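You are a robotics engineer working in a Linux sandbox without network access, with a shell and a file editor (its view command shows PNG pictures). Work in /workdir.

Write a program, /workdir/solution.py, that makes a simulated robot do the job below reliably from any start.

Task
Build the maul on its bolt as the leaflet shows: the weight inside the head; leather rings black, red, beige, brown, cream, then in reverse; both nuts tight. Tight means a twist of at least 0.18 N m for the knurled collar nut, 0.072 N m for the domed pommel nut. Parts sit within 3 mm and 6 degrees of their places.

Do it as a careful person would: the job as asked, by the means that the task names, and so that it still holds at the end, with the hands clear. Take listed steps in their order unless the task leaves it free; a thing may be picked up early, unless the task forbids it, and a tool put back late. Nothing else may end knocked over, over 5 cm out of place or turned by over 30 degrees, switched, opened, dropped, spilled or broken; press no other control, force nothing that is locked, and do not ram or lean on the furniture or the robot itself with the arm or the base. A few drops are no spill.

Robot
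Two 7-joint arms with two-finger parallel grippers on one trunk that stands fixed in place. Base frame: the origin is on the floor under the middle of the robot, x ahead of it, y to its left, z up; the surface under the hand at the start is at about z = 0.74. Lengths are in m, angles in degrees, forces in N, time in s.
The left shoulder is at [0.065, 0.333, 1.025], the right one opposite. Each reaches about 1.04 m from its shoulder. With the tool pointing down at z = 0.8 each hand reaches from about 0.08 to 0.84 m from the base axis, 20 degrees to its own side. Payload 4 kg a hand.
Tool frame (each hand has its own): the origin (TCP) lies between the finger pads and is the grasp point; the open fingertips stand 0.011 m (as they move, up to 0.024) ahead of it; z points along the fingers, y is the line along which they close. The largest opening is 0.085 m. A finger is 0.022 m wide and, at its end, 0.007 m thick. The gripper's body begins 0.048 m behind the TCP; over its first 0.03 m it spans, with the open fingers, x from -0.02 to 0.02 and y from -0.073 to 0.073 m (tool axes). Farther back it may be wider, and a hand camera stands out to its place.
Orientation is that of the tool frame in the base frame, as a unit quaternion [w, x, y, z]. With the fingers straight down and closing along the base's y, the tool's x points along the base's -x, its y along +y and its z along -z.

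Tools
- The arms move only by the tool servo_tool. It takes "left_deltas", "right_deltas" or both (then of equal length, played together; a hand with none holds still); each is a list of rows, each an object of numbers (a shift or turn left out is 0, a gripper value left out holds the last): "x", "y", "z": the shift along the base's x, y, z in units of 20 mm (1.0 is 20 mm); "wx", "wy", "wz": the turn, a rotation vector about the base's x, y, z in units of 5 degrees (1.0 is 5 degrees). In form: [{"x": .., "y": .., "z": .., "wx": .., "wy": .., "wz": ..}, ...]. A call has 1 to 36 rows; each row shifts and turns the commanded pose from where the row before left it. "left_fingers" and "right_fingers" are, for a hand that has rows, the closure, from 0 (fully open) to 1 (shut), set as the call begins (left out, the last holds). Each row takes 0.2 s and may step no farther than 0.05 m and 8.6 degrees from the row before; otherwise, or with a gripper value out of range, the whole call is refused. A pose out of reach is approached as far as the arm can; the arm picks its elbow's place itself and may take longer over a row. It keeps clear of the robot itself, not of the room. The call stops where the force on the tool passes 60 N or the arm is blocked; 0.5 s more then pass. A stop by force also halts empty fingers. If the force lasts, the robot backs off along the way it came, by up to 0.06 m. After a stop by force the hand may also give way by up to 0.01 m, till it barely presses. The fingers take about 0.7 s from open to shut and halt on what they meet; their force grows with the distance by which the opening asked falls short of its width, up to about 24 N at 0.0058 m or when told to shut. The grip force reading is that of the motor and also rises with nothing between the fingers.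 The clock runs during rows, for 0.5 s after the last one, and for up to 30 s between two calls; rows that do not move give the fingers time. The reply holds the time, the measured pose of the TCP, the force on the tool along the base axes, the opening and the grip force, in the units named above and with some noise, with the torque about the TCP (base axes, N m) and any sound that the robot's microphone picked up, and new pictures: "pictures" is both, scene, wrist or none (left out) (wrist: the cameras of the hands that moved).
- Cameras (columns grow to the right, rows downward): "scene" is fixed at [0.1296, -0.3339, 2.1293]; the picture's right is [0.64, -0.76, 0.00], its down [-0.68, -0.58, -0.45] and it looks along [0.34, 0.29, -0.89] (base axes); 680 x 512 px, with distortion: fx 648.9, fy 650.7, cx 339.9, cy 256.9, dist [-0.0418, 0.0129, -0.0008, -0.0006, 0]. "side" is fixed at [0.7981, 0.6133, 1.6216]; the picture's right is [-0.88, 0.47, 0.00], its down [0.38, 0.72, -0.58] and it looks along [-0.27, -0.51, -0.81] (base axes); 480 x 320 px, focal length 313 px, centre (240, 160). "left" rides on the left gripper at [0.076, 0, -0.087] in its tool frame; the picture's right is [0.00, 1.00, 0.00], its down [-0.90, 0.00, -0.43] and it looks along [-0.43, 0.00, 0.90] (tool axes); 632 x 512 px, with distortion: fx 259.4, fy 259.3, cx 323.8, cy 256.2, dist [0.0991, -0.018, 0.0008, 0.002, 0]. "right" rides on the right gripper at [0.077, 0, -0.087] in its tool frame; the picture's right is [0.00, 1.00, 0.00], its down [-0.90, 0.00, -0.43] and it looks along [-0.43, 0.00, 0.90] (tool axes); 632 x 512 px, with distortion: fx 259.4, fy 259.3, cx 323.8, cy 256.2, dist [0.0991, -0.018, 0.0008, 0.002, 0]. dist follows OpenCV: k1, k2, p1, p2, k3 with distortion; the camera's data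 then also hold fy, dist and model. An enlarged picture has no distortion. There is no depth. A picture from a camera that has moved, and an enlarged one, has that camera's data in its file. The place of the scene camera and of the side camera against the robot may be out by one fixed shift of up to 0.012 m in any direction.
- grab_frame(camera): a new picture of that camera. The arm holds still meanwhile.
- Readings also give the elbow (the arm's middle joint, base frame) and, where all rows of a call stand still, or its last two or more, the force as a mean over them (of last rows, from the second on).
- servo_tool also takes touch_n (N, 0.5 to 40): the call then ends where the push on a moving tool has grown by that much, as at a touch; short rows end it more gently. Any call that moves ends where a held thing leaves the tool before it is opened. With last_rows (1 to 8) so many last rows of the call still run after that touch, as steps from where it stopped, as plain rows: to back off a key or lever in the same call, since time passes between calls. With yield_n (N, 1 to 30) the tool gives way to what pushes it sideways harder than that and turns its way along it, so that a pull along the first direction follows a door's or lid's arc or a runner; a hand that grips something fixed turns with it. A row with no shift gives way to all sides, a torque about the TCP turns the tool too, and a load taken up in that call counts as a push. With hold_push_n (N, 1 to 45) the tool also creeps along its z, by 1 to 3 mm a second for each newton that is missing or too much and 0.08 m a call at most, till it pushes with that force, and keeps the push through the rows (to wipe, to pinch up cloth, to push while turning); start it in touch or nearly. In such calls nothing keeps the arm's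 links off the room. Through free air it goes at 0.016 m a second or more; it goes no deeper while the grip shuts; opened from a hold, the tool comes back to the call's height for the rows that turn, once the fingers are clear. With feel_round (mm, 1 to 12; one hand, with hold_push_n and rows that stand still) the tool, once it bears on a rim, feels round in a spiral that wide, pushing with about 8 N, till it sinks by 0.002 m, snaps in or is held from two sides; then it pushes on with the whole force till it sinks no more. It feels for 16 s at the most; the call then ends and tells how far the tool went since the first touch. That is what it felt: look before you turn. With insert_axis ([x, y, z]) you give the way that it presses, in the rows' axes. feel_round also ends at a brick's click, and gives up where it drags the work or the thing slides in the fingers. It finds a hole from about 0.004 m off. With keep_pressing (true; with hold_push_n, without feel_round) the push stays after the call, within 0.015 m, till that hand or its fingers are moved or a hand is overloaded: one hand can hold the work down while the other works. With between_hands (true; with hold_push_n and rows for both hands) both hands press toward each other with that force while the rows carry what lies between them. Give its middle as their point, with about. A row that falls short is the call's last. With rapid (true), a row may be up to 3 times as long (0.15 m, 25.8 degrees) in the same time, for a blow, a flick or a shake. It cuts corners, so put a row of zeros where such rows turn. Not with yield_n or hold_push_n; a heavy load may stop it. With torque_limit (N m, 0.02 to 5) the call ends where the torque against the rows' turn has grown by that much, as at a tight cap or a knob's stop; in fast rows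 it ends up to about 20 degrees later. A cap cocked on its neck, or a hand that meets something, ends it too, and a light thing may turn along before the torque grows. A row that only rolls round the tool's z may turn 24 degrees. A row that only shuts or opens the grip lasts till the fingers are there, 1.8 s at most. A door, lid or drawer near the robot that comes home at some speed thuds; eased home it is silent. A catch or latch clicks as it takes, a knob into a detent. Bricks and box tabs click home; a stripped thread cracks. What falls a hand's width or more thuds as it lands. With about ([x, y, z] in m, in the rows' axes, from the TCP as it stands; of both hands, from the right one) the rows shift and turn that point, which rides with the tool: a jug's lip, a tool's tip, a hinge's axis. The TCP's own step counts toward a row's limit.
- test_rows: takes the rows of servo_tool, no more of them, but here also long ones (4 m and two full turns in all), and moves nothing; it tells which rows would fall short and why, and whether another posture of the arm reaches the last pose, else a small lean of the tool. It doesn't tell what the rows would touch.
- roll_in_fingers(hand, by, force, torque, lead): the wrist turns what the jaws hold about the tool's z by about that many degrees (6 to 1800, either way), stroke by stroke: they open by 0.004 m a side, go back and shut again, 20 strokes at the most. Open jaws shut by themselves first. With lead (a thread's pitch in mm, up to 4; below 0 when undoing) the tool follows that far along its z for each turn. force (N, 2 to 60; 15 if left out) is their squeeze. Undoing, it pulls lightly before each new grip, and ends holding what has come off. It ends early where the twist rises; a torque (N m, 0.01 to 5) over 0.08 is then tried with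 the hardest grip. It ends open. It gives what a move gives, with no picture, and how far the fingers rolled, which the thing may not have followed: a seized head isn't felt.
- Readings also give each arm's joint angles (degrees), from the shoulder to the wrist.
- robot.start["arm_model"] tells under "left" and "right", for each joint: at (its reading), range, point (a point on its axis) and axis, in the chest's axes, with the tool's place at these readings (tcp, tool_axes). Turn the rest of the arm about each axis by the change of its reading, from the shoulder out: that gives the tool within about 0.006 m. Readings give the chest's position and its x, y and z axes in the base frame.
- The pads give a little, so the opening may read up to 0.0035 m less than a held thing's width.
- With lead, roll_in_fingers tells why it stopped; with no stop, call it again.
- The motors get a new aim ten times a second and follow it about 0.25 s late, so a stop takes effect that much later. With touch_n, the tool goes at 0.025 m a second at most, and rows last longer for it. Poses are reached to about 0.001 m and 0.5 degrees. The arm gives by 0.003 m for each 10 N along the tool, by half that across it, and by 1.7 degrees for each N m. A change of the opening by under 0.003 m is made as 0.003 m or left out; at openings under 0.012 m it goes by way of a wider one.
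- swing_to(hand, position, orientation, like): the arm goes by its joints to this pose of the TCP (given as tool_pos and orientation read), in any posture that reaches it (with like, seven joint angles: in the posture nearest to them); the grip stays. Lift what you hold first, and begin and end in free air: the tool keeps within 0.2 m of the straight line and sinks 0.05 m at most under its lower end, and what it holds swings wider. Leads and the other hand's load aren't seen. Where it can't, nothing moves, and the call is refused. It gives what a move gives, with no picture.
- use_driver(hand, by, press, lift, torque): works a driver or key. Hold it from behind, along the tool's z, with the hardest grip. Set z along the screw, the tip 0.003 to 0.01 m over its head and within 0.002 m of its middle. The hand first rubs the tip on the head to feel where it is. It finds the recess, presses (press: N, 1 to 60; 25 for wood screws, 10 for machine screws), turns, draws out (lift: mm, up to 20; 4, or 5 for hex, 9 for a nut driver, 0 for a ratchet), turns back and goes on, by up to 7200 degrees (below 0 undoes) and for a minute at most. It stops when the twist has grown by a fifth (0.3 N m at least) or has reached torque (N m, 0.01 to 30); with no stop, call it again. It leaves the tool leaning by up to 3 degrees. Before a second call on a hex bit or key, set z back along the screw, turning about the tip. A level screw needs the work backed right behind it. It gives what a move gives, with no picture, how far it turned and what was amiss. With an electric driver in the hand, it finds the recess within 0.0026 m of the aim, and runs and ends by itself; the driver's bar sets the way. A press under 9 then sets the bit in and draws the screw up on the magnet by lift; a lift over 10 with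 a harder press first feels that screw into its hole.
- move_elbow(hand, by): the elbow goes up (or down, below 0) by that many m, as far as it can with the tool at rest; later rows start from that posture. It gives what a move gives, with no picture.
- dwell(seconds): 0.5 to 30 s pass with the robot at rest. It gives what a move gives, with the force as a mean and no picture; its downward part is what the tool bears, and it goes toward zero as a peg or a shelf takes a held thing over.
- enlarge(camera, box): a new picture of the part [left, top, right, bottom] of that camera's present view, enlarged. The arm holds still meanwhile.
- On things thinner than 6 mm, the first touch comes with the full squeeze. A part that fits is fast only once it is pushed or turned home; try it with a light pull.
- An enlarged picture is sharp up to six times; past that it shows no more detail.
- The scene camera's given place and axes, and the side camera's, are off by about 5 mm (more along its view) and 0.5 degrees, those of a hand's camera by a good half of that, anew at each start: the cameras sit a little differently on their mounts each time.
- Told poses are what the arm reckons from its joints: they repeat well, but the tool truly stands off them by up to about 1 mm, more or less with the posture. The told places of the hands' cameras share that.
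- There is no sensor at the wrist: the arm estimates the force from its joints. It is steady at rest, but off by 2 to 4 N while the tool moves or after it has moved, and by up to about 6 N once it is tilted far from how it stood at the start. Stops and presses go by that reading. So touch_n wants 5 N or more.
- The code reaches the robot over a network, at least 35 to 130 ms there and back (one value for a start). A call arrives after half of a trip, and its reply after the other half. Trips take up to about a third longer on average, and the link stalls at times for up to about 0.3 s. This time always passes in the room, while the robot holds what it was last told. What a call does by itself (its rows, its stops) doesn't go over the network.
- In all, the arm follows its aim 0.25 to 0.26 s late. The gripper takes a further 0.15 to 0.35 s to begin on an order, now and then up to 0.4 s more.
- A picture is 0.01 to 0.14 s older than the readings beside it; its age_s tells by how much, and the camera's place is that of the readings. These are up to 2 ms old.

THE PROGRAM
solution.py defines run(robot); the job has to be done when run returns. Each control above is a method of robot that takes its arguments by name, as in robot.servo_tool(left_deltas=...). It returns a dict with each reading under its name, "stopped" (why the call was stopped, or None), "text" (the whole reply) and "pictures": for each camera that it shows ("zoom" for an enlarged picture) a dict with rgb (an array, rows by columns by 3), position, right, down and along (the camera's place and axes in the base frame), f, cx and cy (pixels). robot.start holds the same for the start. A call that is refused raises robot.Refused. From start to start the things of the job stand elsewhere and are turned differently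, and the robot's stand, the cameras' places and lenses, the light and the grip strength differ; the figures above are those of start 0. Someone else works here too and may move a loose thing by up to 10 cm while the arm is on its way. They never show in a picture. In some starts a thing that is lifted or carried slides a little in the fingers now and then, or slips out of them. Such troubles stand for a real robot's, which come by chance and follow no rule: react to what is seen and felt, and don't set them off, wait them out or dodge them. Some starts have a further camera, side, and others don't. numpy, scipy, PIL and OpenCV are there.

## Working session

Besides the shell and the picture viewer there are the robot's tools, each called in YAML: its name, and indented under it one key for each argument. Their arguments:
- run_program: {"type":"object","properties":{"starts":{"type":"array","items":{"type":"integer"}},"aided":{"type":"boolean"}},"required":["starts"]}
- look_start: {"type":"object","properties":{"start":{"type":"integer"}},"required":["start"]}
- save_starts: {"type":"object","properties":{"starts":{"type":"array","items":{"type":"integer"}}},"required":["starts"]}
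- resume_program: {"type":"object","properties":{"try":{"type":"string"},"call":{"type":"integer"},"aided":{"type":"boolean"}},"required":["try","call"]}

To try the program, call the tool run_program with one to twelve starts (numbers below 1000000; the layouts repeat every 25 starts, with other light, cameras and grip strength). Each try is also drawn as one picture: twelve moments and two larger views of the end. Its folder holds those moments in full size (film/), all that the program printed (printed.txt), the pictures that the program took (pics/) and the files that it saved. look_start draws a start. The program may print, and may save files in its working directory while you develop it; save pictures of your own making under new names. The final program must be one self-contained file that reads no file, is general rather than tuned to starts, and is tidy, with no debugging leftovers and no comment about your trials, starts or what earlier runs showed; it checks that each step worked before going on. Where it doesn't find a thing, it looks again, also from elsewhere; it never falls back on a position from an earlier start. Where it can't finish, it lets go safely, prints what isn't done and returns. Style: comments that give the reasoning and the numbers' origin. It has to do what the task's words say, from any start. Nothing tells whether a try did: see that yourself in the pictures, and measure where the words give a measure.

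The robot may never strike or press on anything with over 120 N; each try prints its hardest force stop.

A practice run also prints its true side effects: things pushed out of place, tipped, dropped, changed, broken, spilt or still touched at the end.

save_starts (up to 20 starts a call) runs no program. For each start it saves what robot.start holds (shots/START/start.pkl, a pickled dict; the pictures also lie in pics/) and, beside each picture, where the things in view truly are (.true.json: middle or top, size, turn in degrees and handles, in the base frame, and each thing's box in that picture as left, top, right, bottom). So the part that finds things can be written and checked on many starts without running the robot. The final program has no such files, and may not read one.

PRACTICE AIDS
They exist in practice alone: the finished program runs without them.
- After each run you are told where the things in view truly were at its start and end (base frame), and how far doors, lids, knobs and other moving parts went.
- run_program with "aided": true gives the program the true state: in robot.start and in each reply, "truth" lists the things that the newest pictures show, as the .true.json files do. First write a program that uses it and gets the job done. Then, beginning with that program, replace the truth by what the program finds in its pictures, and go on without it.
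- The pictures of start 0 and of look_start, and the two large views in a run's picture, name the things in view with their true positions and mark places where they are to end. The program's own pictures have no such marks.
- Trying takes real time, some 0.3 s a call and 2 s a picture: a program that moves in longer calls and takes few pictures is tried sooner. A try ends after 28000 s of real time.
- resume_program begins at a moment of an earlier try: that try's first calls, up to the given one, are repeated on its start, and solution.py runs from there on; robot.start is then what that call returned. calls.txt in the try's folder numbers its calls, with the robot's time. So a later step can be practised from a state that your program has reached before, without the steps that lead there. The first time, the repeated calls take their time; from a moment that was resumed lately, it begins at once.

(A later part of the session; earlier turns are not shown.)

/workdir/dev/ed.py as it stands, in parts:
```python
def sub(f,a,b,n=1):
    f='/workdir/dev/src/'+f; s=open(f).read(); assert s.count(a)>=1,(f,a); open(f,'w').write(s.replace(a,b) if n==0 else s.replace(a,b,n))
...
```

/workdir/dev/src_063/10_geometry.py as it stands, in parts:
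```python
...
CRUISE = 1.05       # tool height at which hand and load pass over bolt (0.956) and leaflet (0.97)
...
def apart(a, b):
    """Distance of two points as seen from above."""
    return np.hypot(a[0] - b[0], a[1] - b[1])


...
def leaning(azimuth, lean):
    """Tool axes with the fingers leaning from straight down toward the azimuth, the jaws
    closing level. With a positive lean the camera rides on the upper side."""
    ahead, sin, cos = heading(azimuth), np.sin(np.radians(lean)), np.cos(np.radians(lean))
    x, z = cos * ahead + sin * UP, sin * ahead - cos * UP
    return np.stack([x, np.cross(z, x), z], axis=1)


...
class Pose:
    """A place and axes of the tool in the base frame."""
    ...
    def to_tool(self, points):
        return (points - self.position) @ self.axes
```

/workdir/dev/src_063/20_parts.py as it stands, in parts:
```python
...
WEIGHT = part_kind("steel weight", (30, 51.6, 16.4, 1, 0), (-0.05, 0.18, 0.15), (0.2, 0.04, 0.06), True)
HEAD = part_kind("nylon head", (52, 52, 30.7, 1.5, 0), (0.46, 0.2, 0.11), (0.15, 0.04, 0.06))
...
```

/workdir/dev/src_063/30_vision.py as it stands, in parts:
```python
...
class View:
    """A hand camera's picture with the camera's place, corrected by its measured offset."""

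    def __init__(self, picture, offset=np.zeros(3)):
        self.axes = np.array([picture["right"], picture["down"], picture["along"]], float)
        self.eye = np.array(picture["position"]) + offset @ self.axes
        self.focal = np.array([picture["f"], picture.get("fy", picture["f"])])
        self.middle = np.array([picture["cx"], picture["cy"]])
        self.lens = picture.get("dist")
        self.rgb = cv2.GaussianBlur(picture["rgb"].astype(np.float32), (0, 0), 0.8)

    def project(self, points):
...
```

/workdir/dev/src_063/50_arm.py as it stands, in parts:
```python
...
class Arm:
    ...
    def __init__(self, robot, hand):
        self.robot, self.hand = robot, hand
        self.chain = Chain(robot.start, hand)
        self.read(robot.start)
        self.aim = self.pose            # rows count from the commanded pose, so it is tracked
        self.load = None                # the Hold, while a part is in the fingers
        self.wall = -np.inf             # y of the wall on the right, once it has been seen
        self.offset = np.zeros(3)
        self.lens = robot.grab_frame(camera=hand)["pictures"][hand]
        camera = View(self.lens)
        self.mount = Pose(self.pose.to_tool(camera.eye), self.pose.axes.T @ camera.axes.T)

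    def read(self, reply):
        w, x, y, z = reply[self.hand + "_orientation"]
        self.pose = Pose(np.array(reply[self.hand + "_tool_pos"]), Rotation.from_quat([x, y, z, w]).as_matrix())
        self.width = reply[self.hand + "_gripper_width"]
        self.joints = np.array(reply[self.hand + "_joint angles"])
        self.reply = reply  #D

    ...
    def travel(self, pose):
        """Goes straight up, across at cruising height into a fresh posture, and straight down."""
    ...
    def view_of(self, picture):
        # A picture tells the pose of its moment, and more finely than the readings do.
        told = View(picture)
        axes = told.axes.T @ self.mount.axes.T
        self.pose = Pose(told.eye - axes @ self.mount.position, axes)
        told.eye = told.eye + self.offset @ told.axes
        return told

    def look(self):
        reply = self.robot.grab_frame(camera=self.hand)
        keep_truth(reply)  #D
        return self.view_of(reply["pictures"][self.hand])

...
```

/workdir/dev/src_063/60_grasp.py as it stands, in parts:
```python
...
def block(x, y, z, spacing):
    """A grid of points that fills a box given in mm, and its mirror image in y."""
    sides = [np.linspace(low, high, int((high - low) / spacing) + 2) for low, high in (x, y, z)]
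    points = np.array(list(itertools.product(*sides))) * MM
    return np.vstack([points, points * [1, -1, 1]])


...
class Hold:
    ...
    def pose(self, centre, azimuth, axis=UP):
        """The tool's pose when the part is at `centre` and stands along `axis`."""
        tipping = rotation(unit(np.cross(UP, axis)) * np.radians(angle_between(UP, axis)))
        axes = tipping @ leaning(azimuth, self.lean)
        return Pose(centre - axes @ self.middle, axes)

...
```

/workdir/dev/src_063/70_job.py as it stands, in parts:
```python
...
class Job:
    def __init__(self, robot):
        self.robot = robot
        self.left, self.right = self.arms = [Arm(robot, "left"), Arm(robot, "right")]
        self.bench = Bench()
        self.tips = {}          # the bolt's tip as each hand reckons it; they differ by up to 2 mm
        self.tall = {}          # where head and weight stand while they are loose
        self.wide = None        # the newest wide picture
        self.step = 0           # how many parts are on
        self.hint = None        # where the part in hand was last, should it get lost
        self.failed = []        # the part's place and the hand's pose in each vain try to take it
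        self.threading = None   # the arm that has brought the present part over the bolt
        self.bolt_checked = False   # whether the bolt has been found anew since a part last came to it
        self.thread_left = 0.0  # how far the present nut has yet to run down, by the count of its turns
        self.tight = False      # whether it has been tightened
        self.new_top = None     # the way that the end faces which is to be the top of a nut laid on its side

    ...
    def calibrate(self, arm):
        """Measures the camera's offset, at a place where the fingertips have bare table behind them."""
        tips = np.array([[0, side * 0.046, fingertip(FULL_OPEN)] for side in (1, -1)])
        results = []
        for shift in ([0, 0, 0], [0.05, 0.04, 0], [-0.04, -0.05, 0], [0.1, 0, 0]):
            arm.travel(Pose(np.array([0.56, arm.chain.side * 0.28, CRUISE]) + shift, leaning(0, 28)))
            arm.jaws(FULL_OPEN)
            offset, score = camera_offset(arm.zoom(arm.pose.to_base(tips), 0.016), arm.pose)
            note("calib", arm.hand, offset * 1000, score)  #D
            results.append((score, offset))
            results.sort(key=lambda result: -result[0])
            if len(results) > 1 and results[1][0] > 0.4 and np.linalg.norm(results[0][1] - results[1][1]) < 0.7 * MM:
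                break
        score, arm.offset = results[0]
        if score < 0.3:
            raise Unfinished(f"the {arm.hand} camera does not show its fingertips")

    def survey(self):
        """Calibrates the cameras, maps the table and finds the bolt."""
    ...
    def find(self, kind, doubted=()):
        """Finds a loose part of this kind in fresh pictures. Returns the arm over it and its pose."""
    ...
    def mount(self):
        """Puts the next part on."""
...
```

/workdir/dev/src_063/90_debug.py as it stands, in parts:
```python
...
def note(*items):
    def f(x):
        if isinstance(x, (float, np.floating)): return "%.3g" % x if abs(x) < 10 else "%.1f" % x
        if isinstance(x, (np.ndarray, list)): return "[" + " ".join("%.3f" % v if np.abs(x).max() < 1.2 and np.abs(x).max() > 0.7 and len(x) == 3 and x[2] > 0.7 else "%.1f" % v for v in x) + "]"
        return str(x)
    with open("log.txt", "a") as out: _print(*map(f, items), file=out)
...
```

```bash
cd /workdir/dev; grep -n "View(" src/*.py | grep -v "^src/30_vision.py:16"; grep -n "\.mount\b" src/*.py | cut -c1-150; python3 - <<'E'
from ed import *
sub('50_arm.py','''        self.offset = np.zeros(3)
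        self.lens = robot.grab_frame(camera=hand)["pictures"][hand]
        camera = View(self.lens)
        self.mount = Pose(self.pose.to_tool(camera.eye), self.pose.axes.T @ camera.axes.T)
''','''        self.lens = None                # a wide picture, for the camera's data
        self.pairs = []                 # poses of the tool at rest, each with that of the camera as told
        self.mount = None               # the camera's told pose in the tool frame
        self.shift = np.zeros(3)        # what its told place has beyond that, along the base's axes
        self.offset = np.zeros(3)       # its true place less the told one, along the picture's axes
        self.relate_camera()

    def relate_camera(self):
        """Adds the present pose to those that tie the camera's told place to the tool's readings.
        The mount turns with the tool and the shift, of about 1 mm, doesn't; so turns tell them apart."""
        self.read(self.robot.dwell(seconds=0.5))
        self.lens = self.robot.grab_frame(camera=self.hand)["pictures"][self.hand]
        camera = View(self.lens)
        self.pairs.append((self.pose, Pose(camera.eye, camera.axes.T)))
        axes = Rotation.from_matrix([tool.axes.T @ told.axes for tool, told in self.pairs]).mean().as_matrix()
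        # The last three equations keep the shift small in any direction that the turns leave open.
        factors = np.block([[told.axes @ axes.T, np.eye(3)] for _, told in self.pairs] + [[0.2 * np.eye(3, 6, 3)]])
        gaps = np.append([told.position - tool.position for tool, told in self.pairs], np.zeros(3))
        position, self.shift = np.linalg.lstsq(factors, gaps, rcond=None)[0].reshape(2, 3)
        self.mount = Pose(position, axes)
        note("mount", self.hand, position * 1000, "shift", self.shift * 1000, "residual", (factors @ np.append(position, self.shift) - gaps)[:-3] * 1000)  #D
''')
sub('50_arm.py','''        self.pose = Pose(told.eye - axes @ self.mount.position, axes)
        told.eye = told.eye + self.offset @ told.axes
''','''        self.pose = Pose(told.eye - self.shift - axes @ self.mount.position, axes)
        told.eye = told.eye - self.shift + self.offset @ told.axes
''')
sub('70_job.py','''        """Measures the camera's offset, at a place where the fingertips have bare table behind them."""
''','''        """Relates the camera to the tool at the turns and leans that the work needs. Then measures
        its offset, at a place where the fingertips have bare table behind them."""
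        place = np.array([0.56, arm.chain.side * 0.28, CRUISE])
        for azimuth, lean in ((0, 12), (45, 35), (0, 50), (-45, 35)):
            arm.travel(Pose(place, leaning(arm.chain.side * azimuth, lean)))
            arm.relate_camera()
''')
sub('70_job.py','''arm.travel(Pose(np.array([0.56, arm.chain.side * 0.28, CRUISE]) + shift, leaning(0, 28)))''','''arm.travel(Pose(place + shift, leaning(0, 28)))''')
sub('30_vision.py','''    """A hand camera's picture with the camera's place, corrected by its measured offset."""

    def __init__(self, picture, offset=np.zeros(3)):''','''    """A hand camera's picture, with the camera's place and lens."""

    def __init__(self, picture):''')
sub('30_vision.py','''np.array(picture["position"]) + offset @ self.axes''','''np.array(picture["position"])''')
sub('70_job.py','''        self.tips = {}          # the bolt's tip as each hand reckons it; they differ by up to 2 mm''','''        self.tips = {}          # the bolt's tip as each hand reckons it; either is out by up to 1 mm''')
E
cat > x19.py <<'E'

def run(robot):
    job = Job(robot)
    job.survey()
    note("tips", job.tips[job.left] * 1000, job.tips[job.right] * 1000)
    for kind in (HEAD, WEIGHT): job.find(kind)
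    for job.step in range(3):
        note("=====", job.step)
        job.mount()
        arm = job.threading; p = arm.pose; arm.read(robot.dwell(seconds=0.5)); arm.look(); q = arm.pose; arm.read(arm.reply)
        note("delta", (q.position - arm.pose.position) * 1000)
E
./build.sh x19.py
```

```text
src/50_arm.py:82:        camera = View(self.lens)
src/50_arm.py:202:        told = View(picture)
src/50_arm.py:83:        self.mount = Pose(self.pose.to_tool(camera.eye), self.pose.axes.T @ camera.axes.T)
src/50_arm.py:203:        axes = told.axes.T @ self.mount.axes.T
src/50_arm.py:204:        self.pose = Pose(told.eye - axes @ self.mount.position, axes)
src/50_arm.py:216:        local = (self.pose.to_tool(points) - self.mount.position) @ self.mount.axes - self.offset
src/70_job.py:248:        holds = [(0, Hold(self.kind, arm.mount.position + sight @ leaning(0, lean), lean))
src/70_job.py:420:        away = np.sign((hold.middle - arm.mount.position) @ hold.frame[:, 0]) * heading(azimuth)
src/70_job.py:705:            self.mount()
1905 ../solution.py
```

run_program:
  starts: [20713]
  aided: true

```text
start 20713: the program ran to its end; ended at 318 s after 211 calls; force stops 0; side effects: none; picture: runs/066_start20713/film.png
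truly, at the start (base frame, m): brass head plate middle [0.626, 0.288, 0.759], turned -88.0 degrees; nylon head middle [0.702, 0.28, 0.774], turned 166.0 degrees; brass head plate middle [0.719, 0.212, 0.759], turned -88.0 degrees; steel weight middle [0.605, 0.224, 0.774], turned -64.0 degrees; black leather ring middle [0.322, -0.369, 0.745], turned 7.0 degrees; red leather ring middle [0.349, 0.096, 0.745], turned -174.0 degrees; beige leather ring middle [0.668, -0.222, 0.751], turned 20.0 degrees; brown leather ring middle [0.603, 0.133, 0.753], turned 167.0 degrees; cream leather ring middle [0.582, -0.269, 0.753], turned -92.0 degrees; cream leather ring middle [0.488, 0.305, 0.752], turned 104.0 degrees; brown leather ring middle [0.546, -0.463, 0.753], turned 30.0 degrees; beige leather ring middle [0.721, -0.223, 0.751], turned -21.0 degrees; red leather ring middle [0.537, -0.353, 0.753], turned 94.0 degrees; black leather ring middle [0.53, 0.093, 0.753], turned 130.0 degrees; butt washer middle [0.621, -0.434, 0.758], turned -90.0 degrees; knurled collar nut middle [0.699, 0.077, 0.751], turned 139.0 degrees
truly, at the end (base frame, m): brass head plate middle [0.625, -0.071, 0.767], turned -154.0 degrees; nylon head middle [0.626, -0.07, 0.796], turned 137.0 degrees; brass head plate middle [0.719, 0.212, 0.759], turned -88.0 degrees; steel weight middle [0.626, -0.071, 0.796], turned -88.0 degrees; black leather ring middle [0.322, -0.369, 0.745], turned 7.0 degrees; red leather ring middle [0.349, 0.096, 0.745], turned -174.0 degrees; beige leather ring middle [0.668, -0.222, 0.751], turned 20.0 degrees; brown leather ring middle [0.603, 0.133, 0.753], turned 167.0 degrees; cream leather ring middle [0.582, -0.269, 0.753], turned -92.0 degrees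; cream leather ring middle [0.488, 0.305, 0.752], turned 104.0 degrees; brown leather ring middle [0.546, -0.463, 0.753], turned 30.0 degrees; beige leather ring middle [0.721, -0.223, 0.751], turned -21.0 degrees; red leather ring middle [0.537, -0.353, 0.753], turned 94.0 degrees; black leather ring middle [0.53, 0.093, 0.753], turned 130.0 degrees; butt washer middle [0.621, -0.434, 0.758], turned -90.0 degrees; knurled collar nut middle [0.699, 0.077, 0.751], turned 139.0 degrees
```

```bash
cd /workdir; grep -v "miss \|^identify\|closer\|foot" runs/066_start20713/log.txt | cut -c1-190
```

```text
mount left [75.9 1.0 -87.5] shift [0.0 0.0 -0.0] residual [0.0 0.0 -0.0]
mount right [75.6 0.1 -86.7] shift [0.0 0.0 -0.0] residual [-0.0 0.0 0.0]
mount left [76.5 0.1 -87.3] shift [0.6 0.9 0.1] residual [0.0 -0.0 -0.2 -0.0 -0.0 0.2]
mount left [76.4 0.1 -87.0] shift [0.6 0.9 0.3] residual [-0.0 -0.0 -0.3 -0.1 0.1 0.1 0.1 -0.1 0.1]
mount left [76.3 0.0 -86.7] shift [0.6 0.9 0.5] residual [0.0 -0.1 -0.3 -0.1 0.1 0.1 0.1 -0.0 0.1 -0.1 -0.1 0.1]
mount left [76.3 0.1 -86.9] shift [0.6 1.0 0.5] residual [0.0 0.0 -0.2 -0.1 0.2 0.1 0.1 -0.1 0.1 -0.2 -0.0 0.1 0.1 -0.1 -0.1]
calib left [-2.2 -2.8 2.1] 0.537
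calib left [-2.2 -2.8 2.1] 0.559
mount right [76.4 -0.1 -86.5] shift [0.8 0.2 0.1] residual [-0.0 -0.0 -0.1 -0.0 -0.0 0.1]
mount right [76.4 -0.0 -87.0] shift [0.8 0.2 -0.4] residual [0.0 -0.0 -0.1 -0.0 0.0 0.1 -0.0 -0.1 0.0]
mount right [76.3 -0.0 -86.5] shift [0.8 0.3 -0.0] residual [0.0 0.0 -0.1 -0.1 0.2 0.1 0.1 -0.0 0.1 -0.1 -0.2 0.0]
mount right [76.3 -0.0 -86.5] shift [0.8 0.3 -0.0] residual [0.0 0.1 -0.2 -0.0 0.2 0.0 0.1 -0.1 0.0 -0.0 -0.2 0.0 -0.2 -0.0 0.1]
calib right [2.8 -1.2 3.5] 0.512
calib right [2.8 -1.1 3.5] 0.467
jig [0.626 -0.068 0.748] wall -0.714
tip [625.6 -70.3 955.5] 0.958
tip [625.8 -70.6 955.5] 0.966
tip [625.0 -69.5 955.5] 0.979
tip [624.7 -70.4 955.5] 0.972
tips [624.9 -70.0 955.5] [625.7 -70.5 955.5]
===== 0
final [625.6 288.1 758.7] 0 0.805 {err -0.4 0.1 -0.3 tilt 0 yaw -88.0}
grasp left az 30.0 lean 0 roll 0 overhang 4
in hand [-0.1 -0.1 -0.1] 0.0495 0.829 w 0.0476 {err -0.7 -0.6 -0.3 tilt 0 yaw -88.0}
set down at [0.490 0.010 0.748] lean 0.0495 side False
final [490.9 10.6 743.1] 0 0.732 {err -0.1 0.6 0.1 tilt 0 yaw -151.0}
grasp left az 0 lean 50 roll 0 overhang -1
in hand [0.3 0.0 -0.2] 48.6 0.855 w 0.0476 {err 0.1 -0.5 -0.0 tilt 0 yaw -151.0}
left STOP stopped in row 8 (left hand): the held thing left the tool; the commanded pose is now the measured one [0.482 0.017 1.022] [-1.0 -0.7 1.3]
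TEXT heard: thud
Trying again: the brass plate slipped out of the fingers.
final [491.5 9.7 743.3] 0 0.742 {err 0.5 0.7 0.3 tilt 0 yaw -157.0}
grasp left az 0 lean 50 roll 2.78e-17 overhang -1
in hand [-0.1 -0.2 -0.5] 48.4 0.883 w 0.0476 {err 0.4 -0.1 0.1 tilt 0 yaw -157.0}
line up [0.2 0.1 -0.5] 51.0 0.801 tip [0.4 0.1 0.0] 0.846
  lowered 953.5 short 0 F [0.600 -1.100 1.100] {err -26.7 20.1 -16.6 tilt 3 yaw -154.0}
  lowered 846.0 short 0 F [0.7 -1.0 -1.0] {err -26.9 20.1 -124.1 tilt 3 yaw -154.0}
  lowered 838.0 short 0 F [-0.5 0.1 -0.1] {err -26.8 20.1 -132.0 tilt 3 yaw -154.0}
  lowered 767.7 short 0 F [0.800 -1.000 0.900] {err -26.7 19.6 -202.5 tilt 3 yaw -154.0}
on bolt [0.1 -0.4 -0.5] 0.519 {err 0.3 0.7 -0.5 tilt 0 yaw -154.0}
delta [0.1 0.2 0.2]
===== 1
final [604.5 224.6 773.8] 0 0.817 {err -0.5 0.6 -0.2 tilt 0 yaw -64.0}
grasp left az 0 lean 50 roll 1.39e-17 overhang -21.3
in hand [0.2 -0.0 0.2] 50.2 0.907 w 0.03 {err 0.0 0.9 0.4 tilt 0 yaw -64.0}
line up [0.0 0.0 0.0] 50.2 0.877 tip [0.1 -0.1 -0.0] 0.893
  lowered 976.3 short 0 F [0.3 1.4 -1.6] {err -19.9 13.8 -17.7 tilt 0 yaw -88.0}
  lowered 868.8 short 0 F [-0.4 -0.2 -1.1] {err -19.8 14.1 -125.0 tilt 0 yaw -88.0}
  lowered 860.8 short 0 F [0.6 0.3 -1.1] {err -19.6 13.9 -133.3 tilt 0 yaw -88.0}
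  lowered 796.5 short 0 F [-1.4 0.7 -0.6] {err -19.2 13.6 -197.5 tilt 0 yaw -88.0}
on bolt [0.3 0.1 -0.3] 0.619 {err -0.4 1.0 -0.5 tilt 0 yaw -88.0}
delta [0.2 -0.1 0.0]
===== 2
final [702.4 280.8 774.2] 0 0.675 {err 0.4 0.8 0.2 tilt 0 yaw 166.0}
grasp left az 0 lean 50 roll 6.94e-18 overhang -21.5
in hand [-0.3 -0.0 -0.3] 49.9 0.707 w 0.0512 {err -0.2 0.0 -0.1 tilt 0 yaw 167.0}
line up [-0.5 0.0 -5.5] 49.5 0.661 tip [0.3 -0.0 0.0] 0.812
  lowered 976.5 short 0 F [-1.5 -0.5 0.6] {err -27.2 19.7 -11.3 tilt 0 yaw 137.0}
  lowered 869.0 short 0 F [0.1 -0.7 0.2] {err -27.8 20.4 -119.4 tilt 0 yaw 137.0}
  lowered 861.0 short 0 F [-0.1 -1.8 0.3] {err -27.3 20.2 -126.7 tilt 0 yaw 137.0}
  lowered 850.6 short 0 F [-0.4 -2.1 -0.4] {err -27.0 20.2 -137.8 tilt 0 yaw 137.0}
  lowered 842.6 short 0 F [-1.2 -1.8 0.8] {err -27.1 19.7 -144.8 tilt 0 yaw 137.0}
  lowered 796.7 short 0 F [1.6 0.0 -0.1] {err -26.9 20.1 -191.6 tilt 0 yaw 137.0}
on bolt [0.3 0.1 0.2] 0.671 {err -0.0 0.1 0.2 tilt 0 yaw 137.0}
delta [0.2 0.1 0.1]
```

```bash
cd /workdir; ls; ls dev dev/src; wc -l dev/src/*; cat dev/build.sh; cat dev/sum.sh
```

```text
__pycache__
dev
pics
runs
shots
solution.py
start0
view
dev:
build.sh
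ck.py
common.py
data.py
e1.py
e2.py
e3.py
e4.py
ed.py
jig.py
last.py
lib.py
lib0.py
log.txt
mont.py
p.sh
res.sh
src
src_033
src_043
src_044
src_049
src_050
src_054
src_063
sum.sh
t1.py
t10.py
t11.py
t12.py
t13.py
t14.py
t15.py
t16.py
t17.py
t18.py
t19.py
t2.py
t20.py
t21.py
t22.py
t23.py
t24.py
t25.py
t26.py
t27.py
t28.py
t3.py
t4.py
t5.py
t6.py
t7.py
t8.py
t9.py
x1.py
x10.py
x11.py
x12.py
x13.py
x14.py
x15.py
x16.py
x17.py
x18.py
x19.py
x2.py
x3.py
x4.py
x5.py
x6.py
x7.py
x8.py
x9.py

dev/src:
00_head.py
10_geometry.py
20_parts.py
30_vision.py
35_partfit.py
40_bench.py
50_arm.py
60_grasp.py
70_job.py
90_debug.py
   18 dev/src/00_head.py
  124 dev/src/10_geometry.py
   80 dev/src/20_parts.py
  174 dev/src/30_vision.py
  151 dev/src/35_partfit.py
  145 dev/src/40_bench.py
  244 dev/src/50_arm.py
  188 dev/src/60_grasp.py
  721 dev/src/70_job.py
   49 dev/src/90_debug.py
 1894 total
#!/bin/bash
# build.sh [final] : solution.py from src/
cd /workdir/dev
if [ "$1" = final ]; then cat src/[0-8]*.py | grep -v '#D$' > ../solution.py; else cat src/[0-9]*.py $1 > ../solution.py; fi
python3 -m py_compile ../solution.py && wc -l ../solution.py
#!/bin/bash
# sum.sh RUNPREFIX : setbacks and nut strokes of each try
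cd /workdir/runs
for d in $(ls -d $1_start* | sort -t t -k3 -n); do echo "--- $d $(tail -1 $d/log.txt | cut -c1-110)"; grep -E "Trying|While|=====|TEXT|^set down|Stopped" $d/log.txt | awk '/=====/{st=$2; next} /^set down/{$0="set down side "$NF} {sub("Trying again: ",""); c[st": "$0]++; if(c[st": "$0]==1) o[++n]=st": "$0} END{for(i=1;i<=n;i++) printf "   %s\n", c[o[i]]"x "o[i]}' | cut -c1-130; grep -E "^stroke|===== (5|4|16) " $d/log.txt | awk '/=====/{printf "| "; next} {printf "%s/%s ", int($6), int($7)} END{print ""}' | cut -c1-300; done
```

```bash
cd /workdir; cat dev/src/00_head* dev/src/10_geometry* dev/src/20_parts*
```

```text
"""Builds the leather maul on its bolt.

The bolt stands head down in a jig, and the seventeen parts lie loose around it. For each
part, in the leaflet's order, the program

1. finds it on a map of the table drawn from the hand cameras, and fits a model of its rims
   to enlarged pictures, which gives its pose however it lies; a part that the fingers
   can't get round is first slid clear;
2. takes it with the hand leaning, so that the bolt can later pass in front of the palm,
   and measures how it sits in the fingers;
3. measures hole and bolt tip in one picture and slides the part down, feeling for edges;
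4. screws it tight if it is a nut, and looks from the side whether it is on its seat.

Whatever goes wrong on the way, such as a slip or a part that someone has moved, raises a
Setback, and the part is sought afresh. Lengths are in m, angles in degrees and places in
the base frame, unless said otherwise.
"""

import functools
import heapq
import itertools
from dataclasses import dataclass, replace

import cv2
import numpy as np
from scipy import ndimage
from scipy.spatial.transform import Rotation

MM = 0.001
UP = np.array([0.0, 0.0, 1.0])
TABLE = 0.740       # the task's table height
MAT = 0.748         # top of the two blue mats, triangulated from the hand cameras
BLOCK = 0.008       # height of the blocks on the mats that keep the thin parts in reach
FULL_OPEN = 0.085
CRUISE = 1.05       # tool height at which hand and load pass over bolt (0.956) and leaflet (0.97)


class Setback(Exception):
    """A try did not work; the part is sought afresh and the step is tried again."""


class Unfinished(Exception):
    """The job cannot go on."""


# --------------------------------------------------------------------------- geometry

def unit(v):
    return v / (np.linalg.norm(v, axis=-1, keepdims=True) + 1e-12)


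def rotation(vector):
    """Rotation matrix of a rotation vector in radians."""
    return cv2.Rodrigues(np.asarray(vector, float))[0]


def rotation_vector(matrix):
    return Rotation.from_matrix(matrix).as_rotvec()


def heading(azimuth):
    return np.array([np.cos(np.radians(azimuth)), np.sin(np.radians(azimuth)), 0.0])


def azimuth_of(v):
    return np.degrees(np.arctan2(v[1], v[0]))


def wrapped(degrees):
    return (degrees + 180) % 360 - 180


def angle_between(a, b):
    return np.degrees(np.arccos(np.clip(a @ b, -1, 1)))


def apart(a, b):
    """Distance of two points as seen from above."""
    return np.hypot(a[0] - b[0], a[1] - b[1])


def away_from(spots, others):
    """The spots that aren't one of the others: two parts are never within 15 mm."""
    return [spot for spot in spots if all(apart(spot, other) > 15 * MM for other in others)]


def at_height(point, z):
    return np.array([point[0], point[1], z])


def across(axis):
    """Two unit vectors square to an axis and to each other."""
    first = unit(np.cross(axis, [0, 1, 0] if abs(axis[1]) < 0.9 else [1, 0, 0]))
    return first, np.cross(axis, first)


def leaning(azimuth, lean):
    """Tool axes with the fingers leaning from straight down toward the azimuth, the jaws
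    closing level. With a positive lean the camera rides on the upper side."""
    ahead, sin, cos = heading(azimuth), np.sin(np.radians(lean)), np.cos(np.radians(lean))
    x, z = cos * ahead + sin * UP, sin * ahead - cos * UP
    return np.stack([x, np.cross(z, x), z], axis=1)


def fingertip(width):
    """Tool z of the fingertips. The pads ride on 57 mm links, which gives the task's
    11 mm when open and 24 mm when nearly shut."""
    return np.sqrt(0.057 ** 2 - (width / 2 - 0.005) ** 2) - 0.0325


@dataclass
class Pose:
    """A place and axes of the tool in the base frame."""
    position: np.ndarray
    axes: np.ndarray

    def moved(self, shift):
        return Pose(self.position + shift, self.axes)

    def at_height(self, z):
        return Pose(at_height(self.position, z), self.axes)

    def at_least(self, z):
        return self.at_height(max(z, self.position[2]))

    def turned(self, pivot, degrees):
        """Turned about the upright line through a point."""
        turn = rotation(np.radians(degrees) * UP)
        return Pose(pivot + turn @ (self.position - pivot), turn @ self.axes)

    def toward(self, other, share):
        turn = rotation(share * rotation_vector(other.axes @ self.axes.T))
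        return Pose(self.position + share * (other.position - self.position), turn @ self.axes)

    def angle_to(self, other):
        return np.degrees(np.linalg.norm(rotation_vector(other.axes @ self.axes.T)))

    def to_base(self, points):
        return self.position + points @ self.axes.T

    def to_tool(self, points):
        return (points - self.position) @ self.axes


# --------------------------------------------------------------------------- the parts

BEVEL = 0.58 * MM       # the chamfer on every outer rim
LYING, UPTURNED = 50, 120       # tilts past which a part is on its side, and a dome on its top


@dataclass(frozen=True)
class Kind:
    """One sort of part, a body of revolution. Sizes were measured in enlarged pictures."""
    name: str
    diameter: float
    height: float
    hole: float
    funnel: float           # chamfer of the hole
    dome: float             # height of a domed top
    colour: tuple           # its usual tone or tones, less the table's (see tone)
    scatter: tuple          # how far single pictures stray from that
    mirror: bool = False    # a glossy side shows the table's colour, not its own

    @property
    def radius(self):
        return self.diameter / 2

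    def rims(self):
        """(radius, height above the middle) of the circles that span the outer shape."""
        r, h = self.radius, self.height / 2
        lower = [(r - BEVEL, -h), (r, BEVEL - h)]
        if not self.dome:
            return lower + [(r, h - BEVEL), (r - BEVEL, h)]
        return lower + [(r * np.cos(a), h - self.dome * (1 - np.sin(a))) for a in np.linspace(0, 1.5, 10)]

    def low_point(self, tilt):
        """How far the lowest point lies under the middle at that tilt."""
        return max(r * np.sin(np.radians(tilt)) - z * np.cos(np.radians(tilt)) for r, z in self.rims())

    def body(self, centre, axis):
        """Points whose convex hull is the part."""
        return np.vstack([circle(centre + z * axis, axis, r) for r, z in self.rims()])

    def colour_cost(self, colour):
        """How unlikely a colour is for this kind: its distance from the usual one in units
        of the scatter, plus a charge for a wide scatter, which would else suit every colour."""
        distances = np.linalg.norm((colour - np.atleast_2d(self.colour)) / self.scatter, axis=1)
        return distances.min() + np.log(len(distances) * np.prod(self.scatter) / 5e-4)


def part_kind(name, millimetres, *looks):
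    return Kind(name, *(size * MM for size in millimetres), *looks)


# A brass face goes from deep yellow to burnt-out white with the angle of the light; a side mirrors the table.
BRASS = ((0.15, 0.42, -0.62), (0.35, 0.32, -0.42), (0.45, 0.22, -0.15), (-0.37, 0.23, -0.2)), (0.25, 0.04, 0.12)
PLATE = part_kind("brass plate", (48, 6, 16.4, 1, 0), *BRASS)
WEIGHT = part_kind("steel weight", (30, 51.6, 16.4, 1, 0), (-0.05, 0.18, 0.15), (0.2, 0.04, 0.06), True)
HEAD = part_kind("nylon head", (52, 52, 30.7, 1.5, 0), (0.46, 0.2, 0.11), (0.15, 0.04, 0.06))
COLLAR = part_kind("collar nut", (32, 12, 16.4, 1, 0), *BRASS)
BLACK = part_kind("black ring", (28, 10, 10.7, 1, 0), (-0.77, 0.23, 0.09), (0.15, 0.05, 0.06), True)
RED = part_kind("red ring", (29.4, 10, 10.7, 1, 0), (-0.67, 1.0, 0.05), (0.15, 0.12, 0.06))
BEIGE = part_kind("beige ring", (31, 10, 10.7, 1, 0), (0.13, 0.37, -0.16), (0.12, 0.05, 0.06))
BROWN = part_kind("brown ring", (32.9, 10, 10.7, 1, 0), (-0.58, 0.59, -0.14), (0.15, 0.06, 0.06))
CREAM = part_kind("cream ring", (34, 10, 10.7, 1, 0), (0.36, 0.22, 0.05), (0.12, 0.04, 0.06))
WASHER = part_kind("butt washer", (30, 5, 10.7, 1, 0), (0.25, 0.19, 0.17), (0.3, 0.04, 0.06), True)
POMMEL = part_kind("pommel nut", (30.8, 18, 10.7, 1, 8),
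                   ((-0.18, 0.42, -0.58), (0.35, 0.32, -0.42), (0.4, 0.21, 0.0)), (0.2, 0.05, 0.12))

RINGS = [BLACK, RED, BEIGE, BROWN, CREAM]
ORDER = [PLATE, WEIGHT, HEAD, PLATE, COLLAR] + RINGS + RINGS[::-1] + [WASHER, POMMEL]

# The bolt stands head down in its jig. Heights over the table, triangulated:
JIG_TOP = TABLE + 0.010
BOLT_HEAD = TABLE + 0.024       # the face on which the first plate lies
SHOULDER = TABLE + 0.100        # where the 16 mm shank, threaded at its end, goes over into the 10 mm one
BOLT_TIP = TABLE + 0.2155
SHANK = 5 * MM                  # radius of the thin part
TIP_FACE = 3.8 * MM             # radius of its flat end

# Each nut's pitch, and how far it runs down its thread to its seat.
THREADS = {COLLAR: (2 * MM, 12 * MM), POMMEL: (1.5 * MM, 8.8 * MM)}
```

```bash
cd /workdir; cat dev/src/50_arm*
```

```text
# --------------------------------------------------------------------------- the arms

class Chain:
    """The kinematics of one arm, to choose postures and to foresee where a move ends."""

    def __init__(self, start, hand):
        model = start["arm_model"][hand]
        chest = Pose(np.array(start["chest position"]), np.array(start["chest axes"]).T)
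        self.reference = np.array(model["at"])
        self.low, self.high = np.array(model["range"]).T
        self.points = chest.to_base(np.array(model["point"]))
        self.axes = unit(np.array(model["axis"]) @ chest.axes.T)
        self.tool = Pose(chest.to_base(np.array(model["tcp"])), chest.axes @ np.array(model["tool_axes"]).T)
        self.shoulder = self.points[1]
        self.side = 1 if hand == "left" else -1

    def forward(self, joints):
        """The tool's pose, and each joint's place and axis."""
        turn, shift, points, axes = np.eye(3), np.zeros(3), [], []
        for point, axis, angle in zip(self.points, self.axes, np.radians(joints - self.reference)):
            points.append(turn @ point + shift)
            axes.append(turn @ axis)
            own = rotation(axis * angle)
            shift, turn = shift + turn @ (point - own @ point), turn @ own
        return Pose(turn @ self.tool.position + shift, turn @ self.tool.axes), np.array(points), np.array(axes)

    def step(self, joints, goal, wish=np.zeros(7)):
        """The least joint motion toward a pose, plus as much of a wish as leaves the tool alone."""
        pose, points, axes = self.forward(joints)
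        # A radian counts as 0.3 m, the length of the hand.
        miss = np.append(goal.position - pose.position, 0.3 * cv2.Rodrigues(goal.axes @ pose.axes.T)[0])
        jacobian = np.vstack([np.cross(axes, pose.position - points).T, 0.3 * axes.T])
        inverse = jacobian.T @ np.linalg.inv(jacobian @ jacobian.T + 1e-4 * np.eye(6))
        change = np.degrees(inverse @ miss) + wish - inverse @ jacobian @ wish
        return joints + change * min(1, 20 / (abs(change).max() + 1e-9)), np.linalg.norm(miss)

    def allows(self, joints):
        return np.all((joints > self.low + 4) & (joints < self.high - 4)) and joints[3] > 14

    def posture(self, pose):
        """Joint angles for a pose with the elbow up and the limbs least twisted, or None."""
        wrist = pose.position - 0.31 * pose.axes[:, 2] - self.shoulder
        for roll in (0, 90, -90):
            joints = np.array([-self.side * azimuth_of(wrist), 25, 0, 85, 0, 50, roll])
            for count in range(50):
                wish = -joints * [0, 0, 0.4, 0, 0.06, 0, 0] if count < 25 else np.zeros(7)
                joints, miss = self.step(joints, pose, wish)
                joints = np.clip(joints, self.low + 5, self.high - 5)
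                if count >= 25 and miss < 0.2 * MM and self.allows(joints):
                    return joints
        return None

    def follow(self, joints, poses):
        """The postures that servo_tool passes along some poses, or None if it would fall short."""
        passed = []
        for goal in poses:
            begin = self.forward(joints)[0]
            count = int(np.linalg.norm(goal.position - begin.position) / 0.02 + begin.angle_to(goal) / 4) + 1
            for share in np.arange(1, count + 1) / count:
                for _ in range(3):
                    joints, miss = self.step(joints, begin.toward(goal, share))
                if miss > MM or not self.allows(joints):
                    return None
                passed.append(joints)
        return passed


class Arm:
    """One arm with its gripper and camera."""

    def __init__(self, robot, hand):
        self.robot, self.hand = robot, hand
        self.chain = Chain(robot.start, hand)
        self.read(robot.start)
        self.aim = self.pose            # rows count from the commanded pose, so it is tracked
        self.load = None                # the Hold, while a part is in the fingers
        self.wall = -np.inf             # y of the wall on the right, once it has been seen
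        self.lens = None                # a wide picture, for the camera's data
        self.pairs = []                 # poses of the tool at rest, each with that of the camera as told
        self.mount = None               # the camera's told pose in the tool frame
        self.shift = np.zeros(3)        # what its told place has beyond that, along the base's axes
        self.offset = np.zeros(3)       # its true place less the told one, along the picture's axes
        self.relate_camera()

    def relate_camera(self):
        """Adds the present pose to those that tie the camera's told place to the tool's readings.
        The mount turns with the tool and the shift, of about 1 mm, doesn't; so turns tell them apart."""
        self.read(self.robot.dwell(seconds=0.5))
        self.lens = self.robot.grab_frame(camera=self.hand)["pictures"][self.hand]
        camera = View(self.lens)
        self.pairs.append((self.pose, Pose(camera.eye, camera.axes.T)))
        axes = Rotation.from_matrix([tool.axes.T @ told.axes for tool, told in self.pairs]).mean().as_matrix()
        # The last three equations keep the shift small in any direction that the turns leave open.
        factors = np.block([[told.axes @ axes.T, np.eye(3)] for _, told in self.pairs] + [[0.2 * np.eye(3, 6, 3)]])
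        gaps = np.append([told.position - tool.position for tool, told in self.pairs], np.zeros(3))
        position, self.shift = np.linalg.lstsq(factors, gaps, rcond=None)[0].reshape(2, 3)
        self.mount = Pose(position, axes)
        note("mount", self.hand, position * 1000, "shift", self.shift * 1000, "residual", (factors @ np.append(position, self.shift) - gaps)[:-3] * 1000)  #D

    def read(self, reply):
        w, x, y, z = reply[self.hand + "_orientation"]
        self.pose = Pose(np.array(reply[self.hand + "_tool_pos"]), Rotation.from_quat([x, y, z, w]).as_matrix())
        self.width = reply[self.hand + "_gripper_width"]
        self.joints = np.array(reply[self.hand + "_joint angles"])
        self.reply = reply  #D

    def finish(self, reply):
        """Takes in the reply to a move. Returns whether the move ran to its end."""
        self.read(reply)
        if reply["stopped"]:
            self.aim = self.pose
            note(self.hand, "STOP", reply["stopped"][:110], self.pose.position, reply[self.hand + "_wrist_force"])  #D
        for l in reply["text"].split("\n"):  #D
            if not l.startswith(("left", "right", "chest", "t:", "stopped")): note("TEXT", l[:150])  #D
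        if self.load and abs(self.width - self.load.kind.diameter) > 4 * MM:
            name, self.load = self.load.kind.name, None
            raise Setback(f"the {name} slipped out of the fingers")
        return not reply["stopped"]

    def row_to(self, pose):
        """The row from the commanded pose to another. The robot takes rows to the nearest
        0.1 mm, so they are rounded here, where the next row can make up for it."""
        shift = np.round(pose.position - self.aim.position, 4)
        turn = np.round(np.degrees(rotation_vector(pose.axes @ self.aim.axes.T)), 1)
        self.aim = Pose(self.aim.position + shift, rotation(np.radians(turn)) @ self.aim.axes)
        return dict(zip(("x", "y", "z", "wx", "wy", "wz"), np.append(shift / 0.02, turn / 5).tolist()))

    def go(self, *poses, speed=0.15, turn_rate=35, **options):
        """Moves in straight lines through some poses; a row lasts 0.2 s."""
        path = []
        for begin, end in zip((self.aim,) + poses, poses):
            seconds = max(np.linalg.norm(end.position - begin.position) / speed, begin.angle_to(end) / turn_rate)
            count = int(seconds / 0.2 - 1e-3) + 1
            path += [begin.toward(end, row / count) for row in range(1, count + 1)]
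        for first in range(0, len(path), 36):
            rows = [self.row_to(pose) for pose in path[first:first + 36]]
            if not self.finish(self.robot.servo_tool(**{self.hand + "_deltas": rows}, **options)):
                return False
        if np.linalg.norm(self.aim.position - self.pose.position) > 1.6 * MM: note("   miss", (self.pose.position - self.aim.position) * 1000, len(path), speed)  #D
        return True

    def jaws(self, width, rows=1):
        """Opens or shuts the fingers. The squeeze takes about three rows to build up."""
        closure = float(np.clip(1 - width / FULL_OPEN, 0, 1))
        self.finish(self.robot.servo_tool(**{self.hand + "_deltas": [{"x": 0}] * rows,
                                             self.hand + "_fingers": closure}))

    def grip(self, hold, rows=3):
        self.jaws(0, rows)
        if abs(self.width - hold.kind.diameter) > 2.5 * MM:
            raise Setback(f"the fingers shut to {self.width / MM:.1f} mm on the {hold.kind.name}")
        self.load = hold

    def let_go(self, width):
        self.load = None
        self.jaws(width)

    def burden(self):
        """The downward force on the hand at rest (N), give or take the joints' friction of 3 N."""
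        return -self.robot.dwell(seconds=0.5)[self.hand + "_wrist_force"][2]

    def has_room(self, joints):
        """Whether elbow and wrist, 0.05 m thick, keep off the wall and off the mast in the robot's middle."""
        x, y, _ = self.chain.forward(joints)[1][3:].T
        return np.all(y > self.wall + 0.09) and np.all(np.hypot(x, y) > 0.16)

    def reaches(self, pose, *onward):
        """Whether the arm can swing to above a pose, come down to it and go on from there."""
        joints = self.chain.posture(pose.at_least(CRUISE))
        passed = None if joints is None else self.chain.follow(joints, [pose, *onward])
        return passed is not None and all(self.has_room(joints) for joints in [joints] + passed[::2])

    def rise(self):
        low = self.aim.position[2] < CRUISE - MM
        if low and not self.go(self.aim.at_height(CRUISE), speed=0.15 if self.load else 0.22):
            raise Setback(f"the {self.hand} arm was stopped on its way up")

    def swing(self, pose, joints, halvings=3):
        """Goes by the joints to a pose and posture. Returns whether it got there."""
        x, y, z, w = Rotation.from_matrix(pose.axes).as_quat().tolist()
        try:
            reply = self.robot.swing_to(hand=self.hand, position=pose.position.tolist(),
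                                        orientation=[w, x, y, z], like=joints.tolist())
        except self.robot.Refused:
            note("swing refused", halvings, self.joints, joints)  #D
            # With a load, the robot finds no way for some wide swings that it will make by halves.
            halfway = (self.joints + joints) / 2
            stage = self.chain.forward(halfway)[0].at_least(CRUISE)
            return halvings > 0 and self.swing(stage, halfway, halvings - 1) and self.swing(pose, joints, halvings - 1)
        self.aim = pose
        return self.finish(reply)

    def travel(self, pose):
        """Goes straight up, across at cruising height into a fresh posture, and straight down."""
        self.rise()
        joints = self.chain.posture(pose.at_least(CRUISE))
        arrived = joints is not None and self.swing(pose.at_least(CRUISE), joints)
        if arrived and pose.position[2] < CRUISE:
            arrived = self.go(pose)
        if not arrived or np.linalg.norm(self.pose.position - pose.position) > 6 * MM:
            self.aim = self.pose
            raise Setback(f"the {self.hand} arm did not get to where it was sent")

    def shift_to(self, pose, speed=0.15):
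        """Goes straight to a pose that is near, and over the top to any other."""
        if np.linalg.norm(pose.position - self.aim.position) < 0.1 and pose.angle_to(self.aim) < 16:
            self.go(pose, speed=speed)
        else:
            self.travel(pose)

    def bearing(self, point):
        """The azimuth from the shoulder to a point: the way the hand likes to lean there."""
        return azimuth_of(point - self.chain.shoulder)

    def view_of(self, picture):
        # A picture tells the pose of its moment, and more finely than the readings do.
        told = View(picture)
        axes = told.axes.T @ self.mount.axes.T
        self.pose = Pose(told.eye - self.shift - axes @ self.mount.position, axes)
        told.eye = told.eye - self.shift + self.offset @ told.axes
        return told

    def look(self):
        reply = self.robot.grab_frame(camera=self.hand)
        keep_truth(reply)  #D
        return self.view_of(reply["pictures"][self.hand])

    def zoom(self, points, margin):
        """An enlarged picture of some points and of a margin (m) round them."""
        points = np.atleast_2d(points)
        local = (self.pose.to_tool(points) - self.mount.position) @ self.mount.axes - self.offset
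        pixels = self.lens["f"] * local[:, :2] / local[:, 2:] + (self.lens["cx"], self.lens["cy"])
        rim = self.lens["f"] * margin / local[:, 2:]
        low, high = (pixels - rim).min(axis=0), (pixels + rim).max(axis=0)
        # The box has the picture's shape. Past six times, enlarging shows nothing new.
        size = np.array(self.lens["rgb"].shape[1::-1])
        half = size * np.clip(((high - low) / size).max(), 1 / 6, 1) / 2
        middle = np.clip((low + high) / 2, half, size - half)
        box = np.round(np.append(middle - half, middle + half)).astype(int).tolist()
        reply = self.robot.enlarge(camera=self.hand, box=box)
        keep_truth(reply)  #D
        return self.view_of(reply["pictures"]["zoom"])
```

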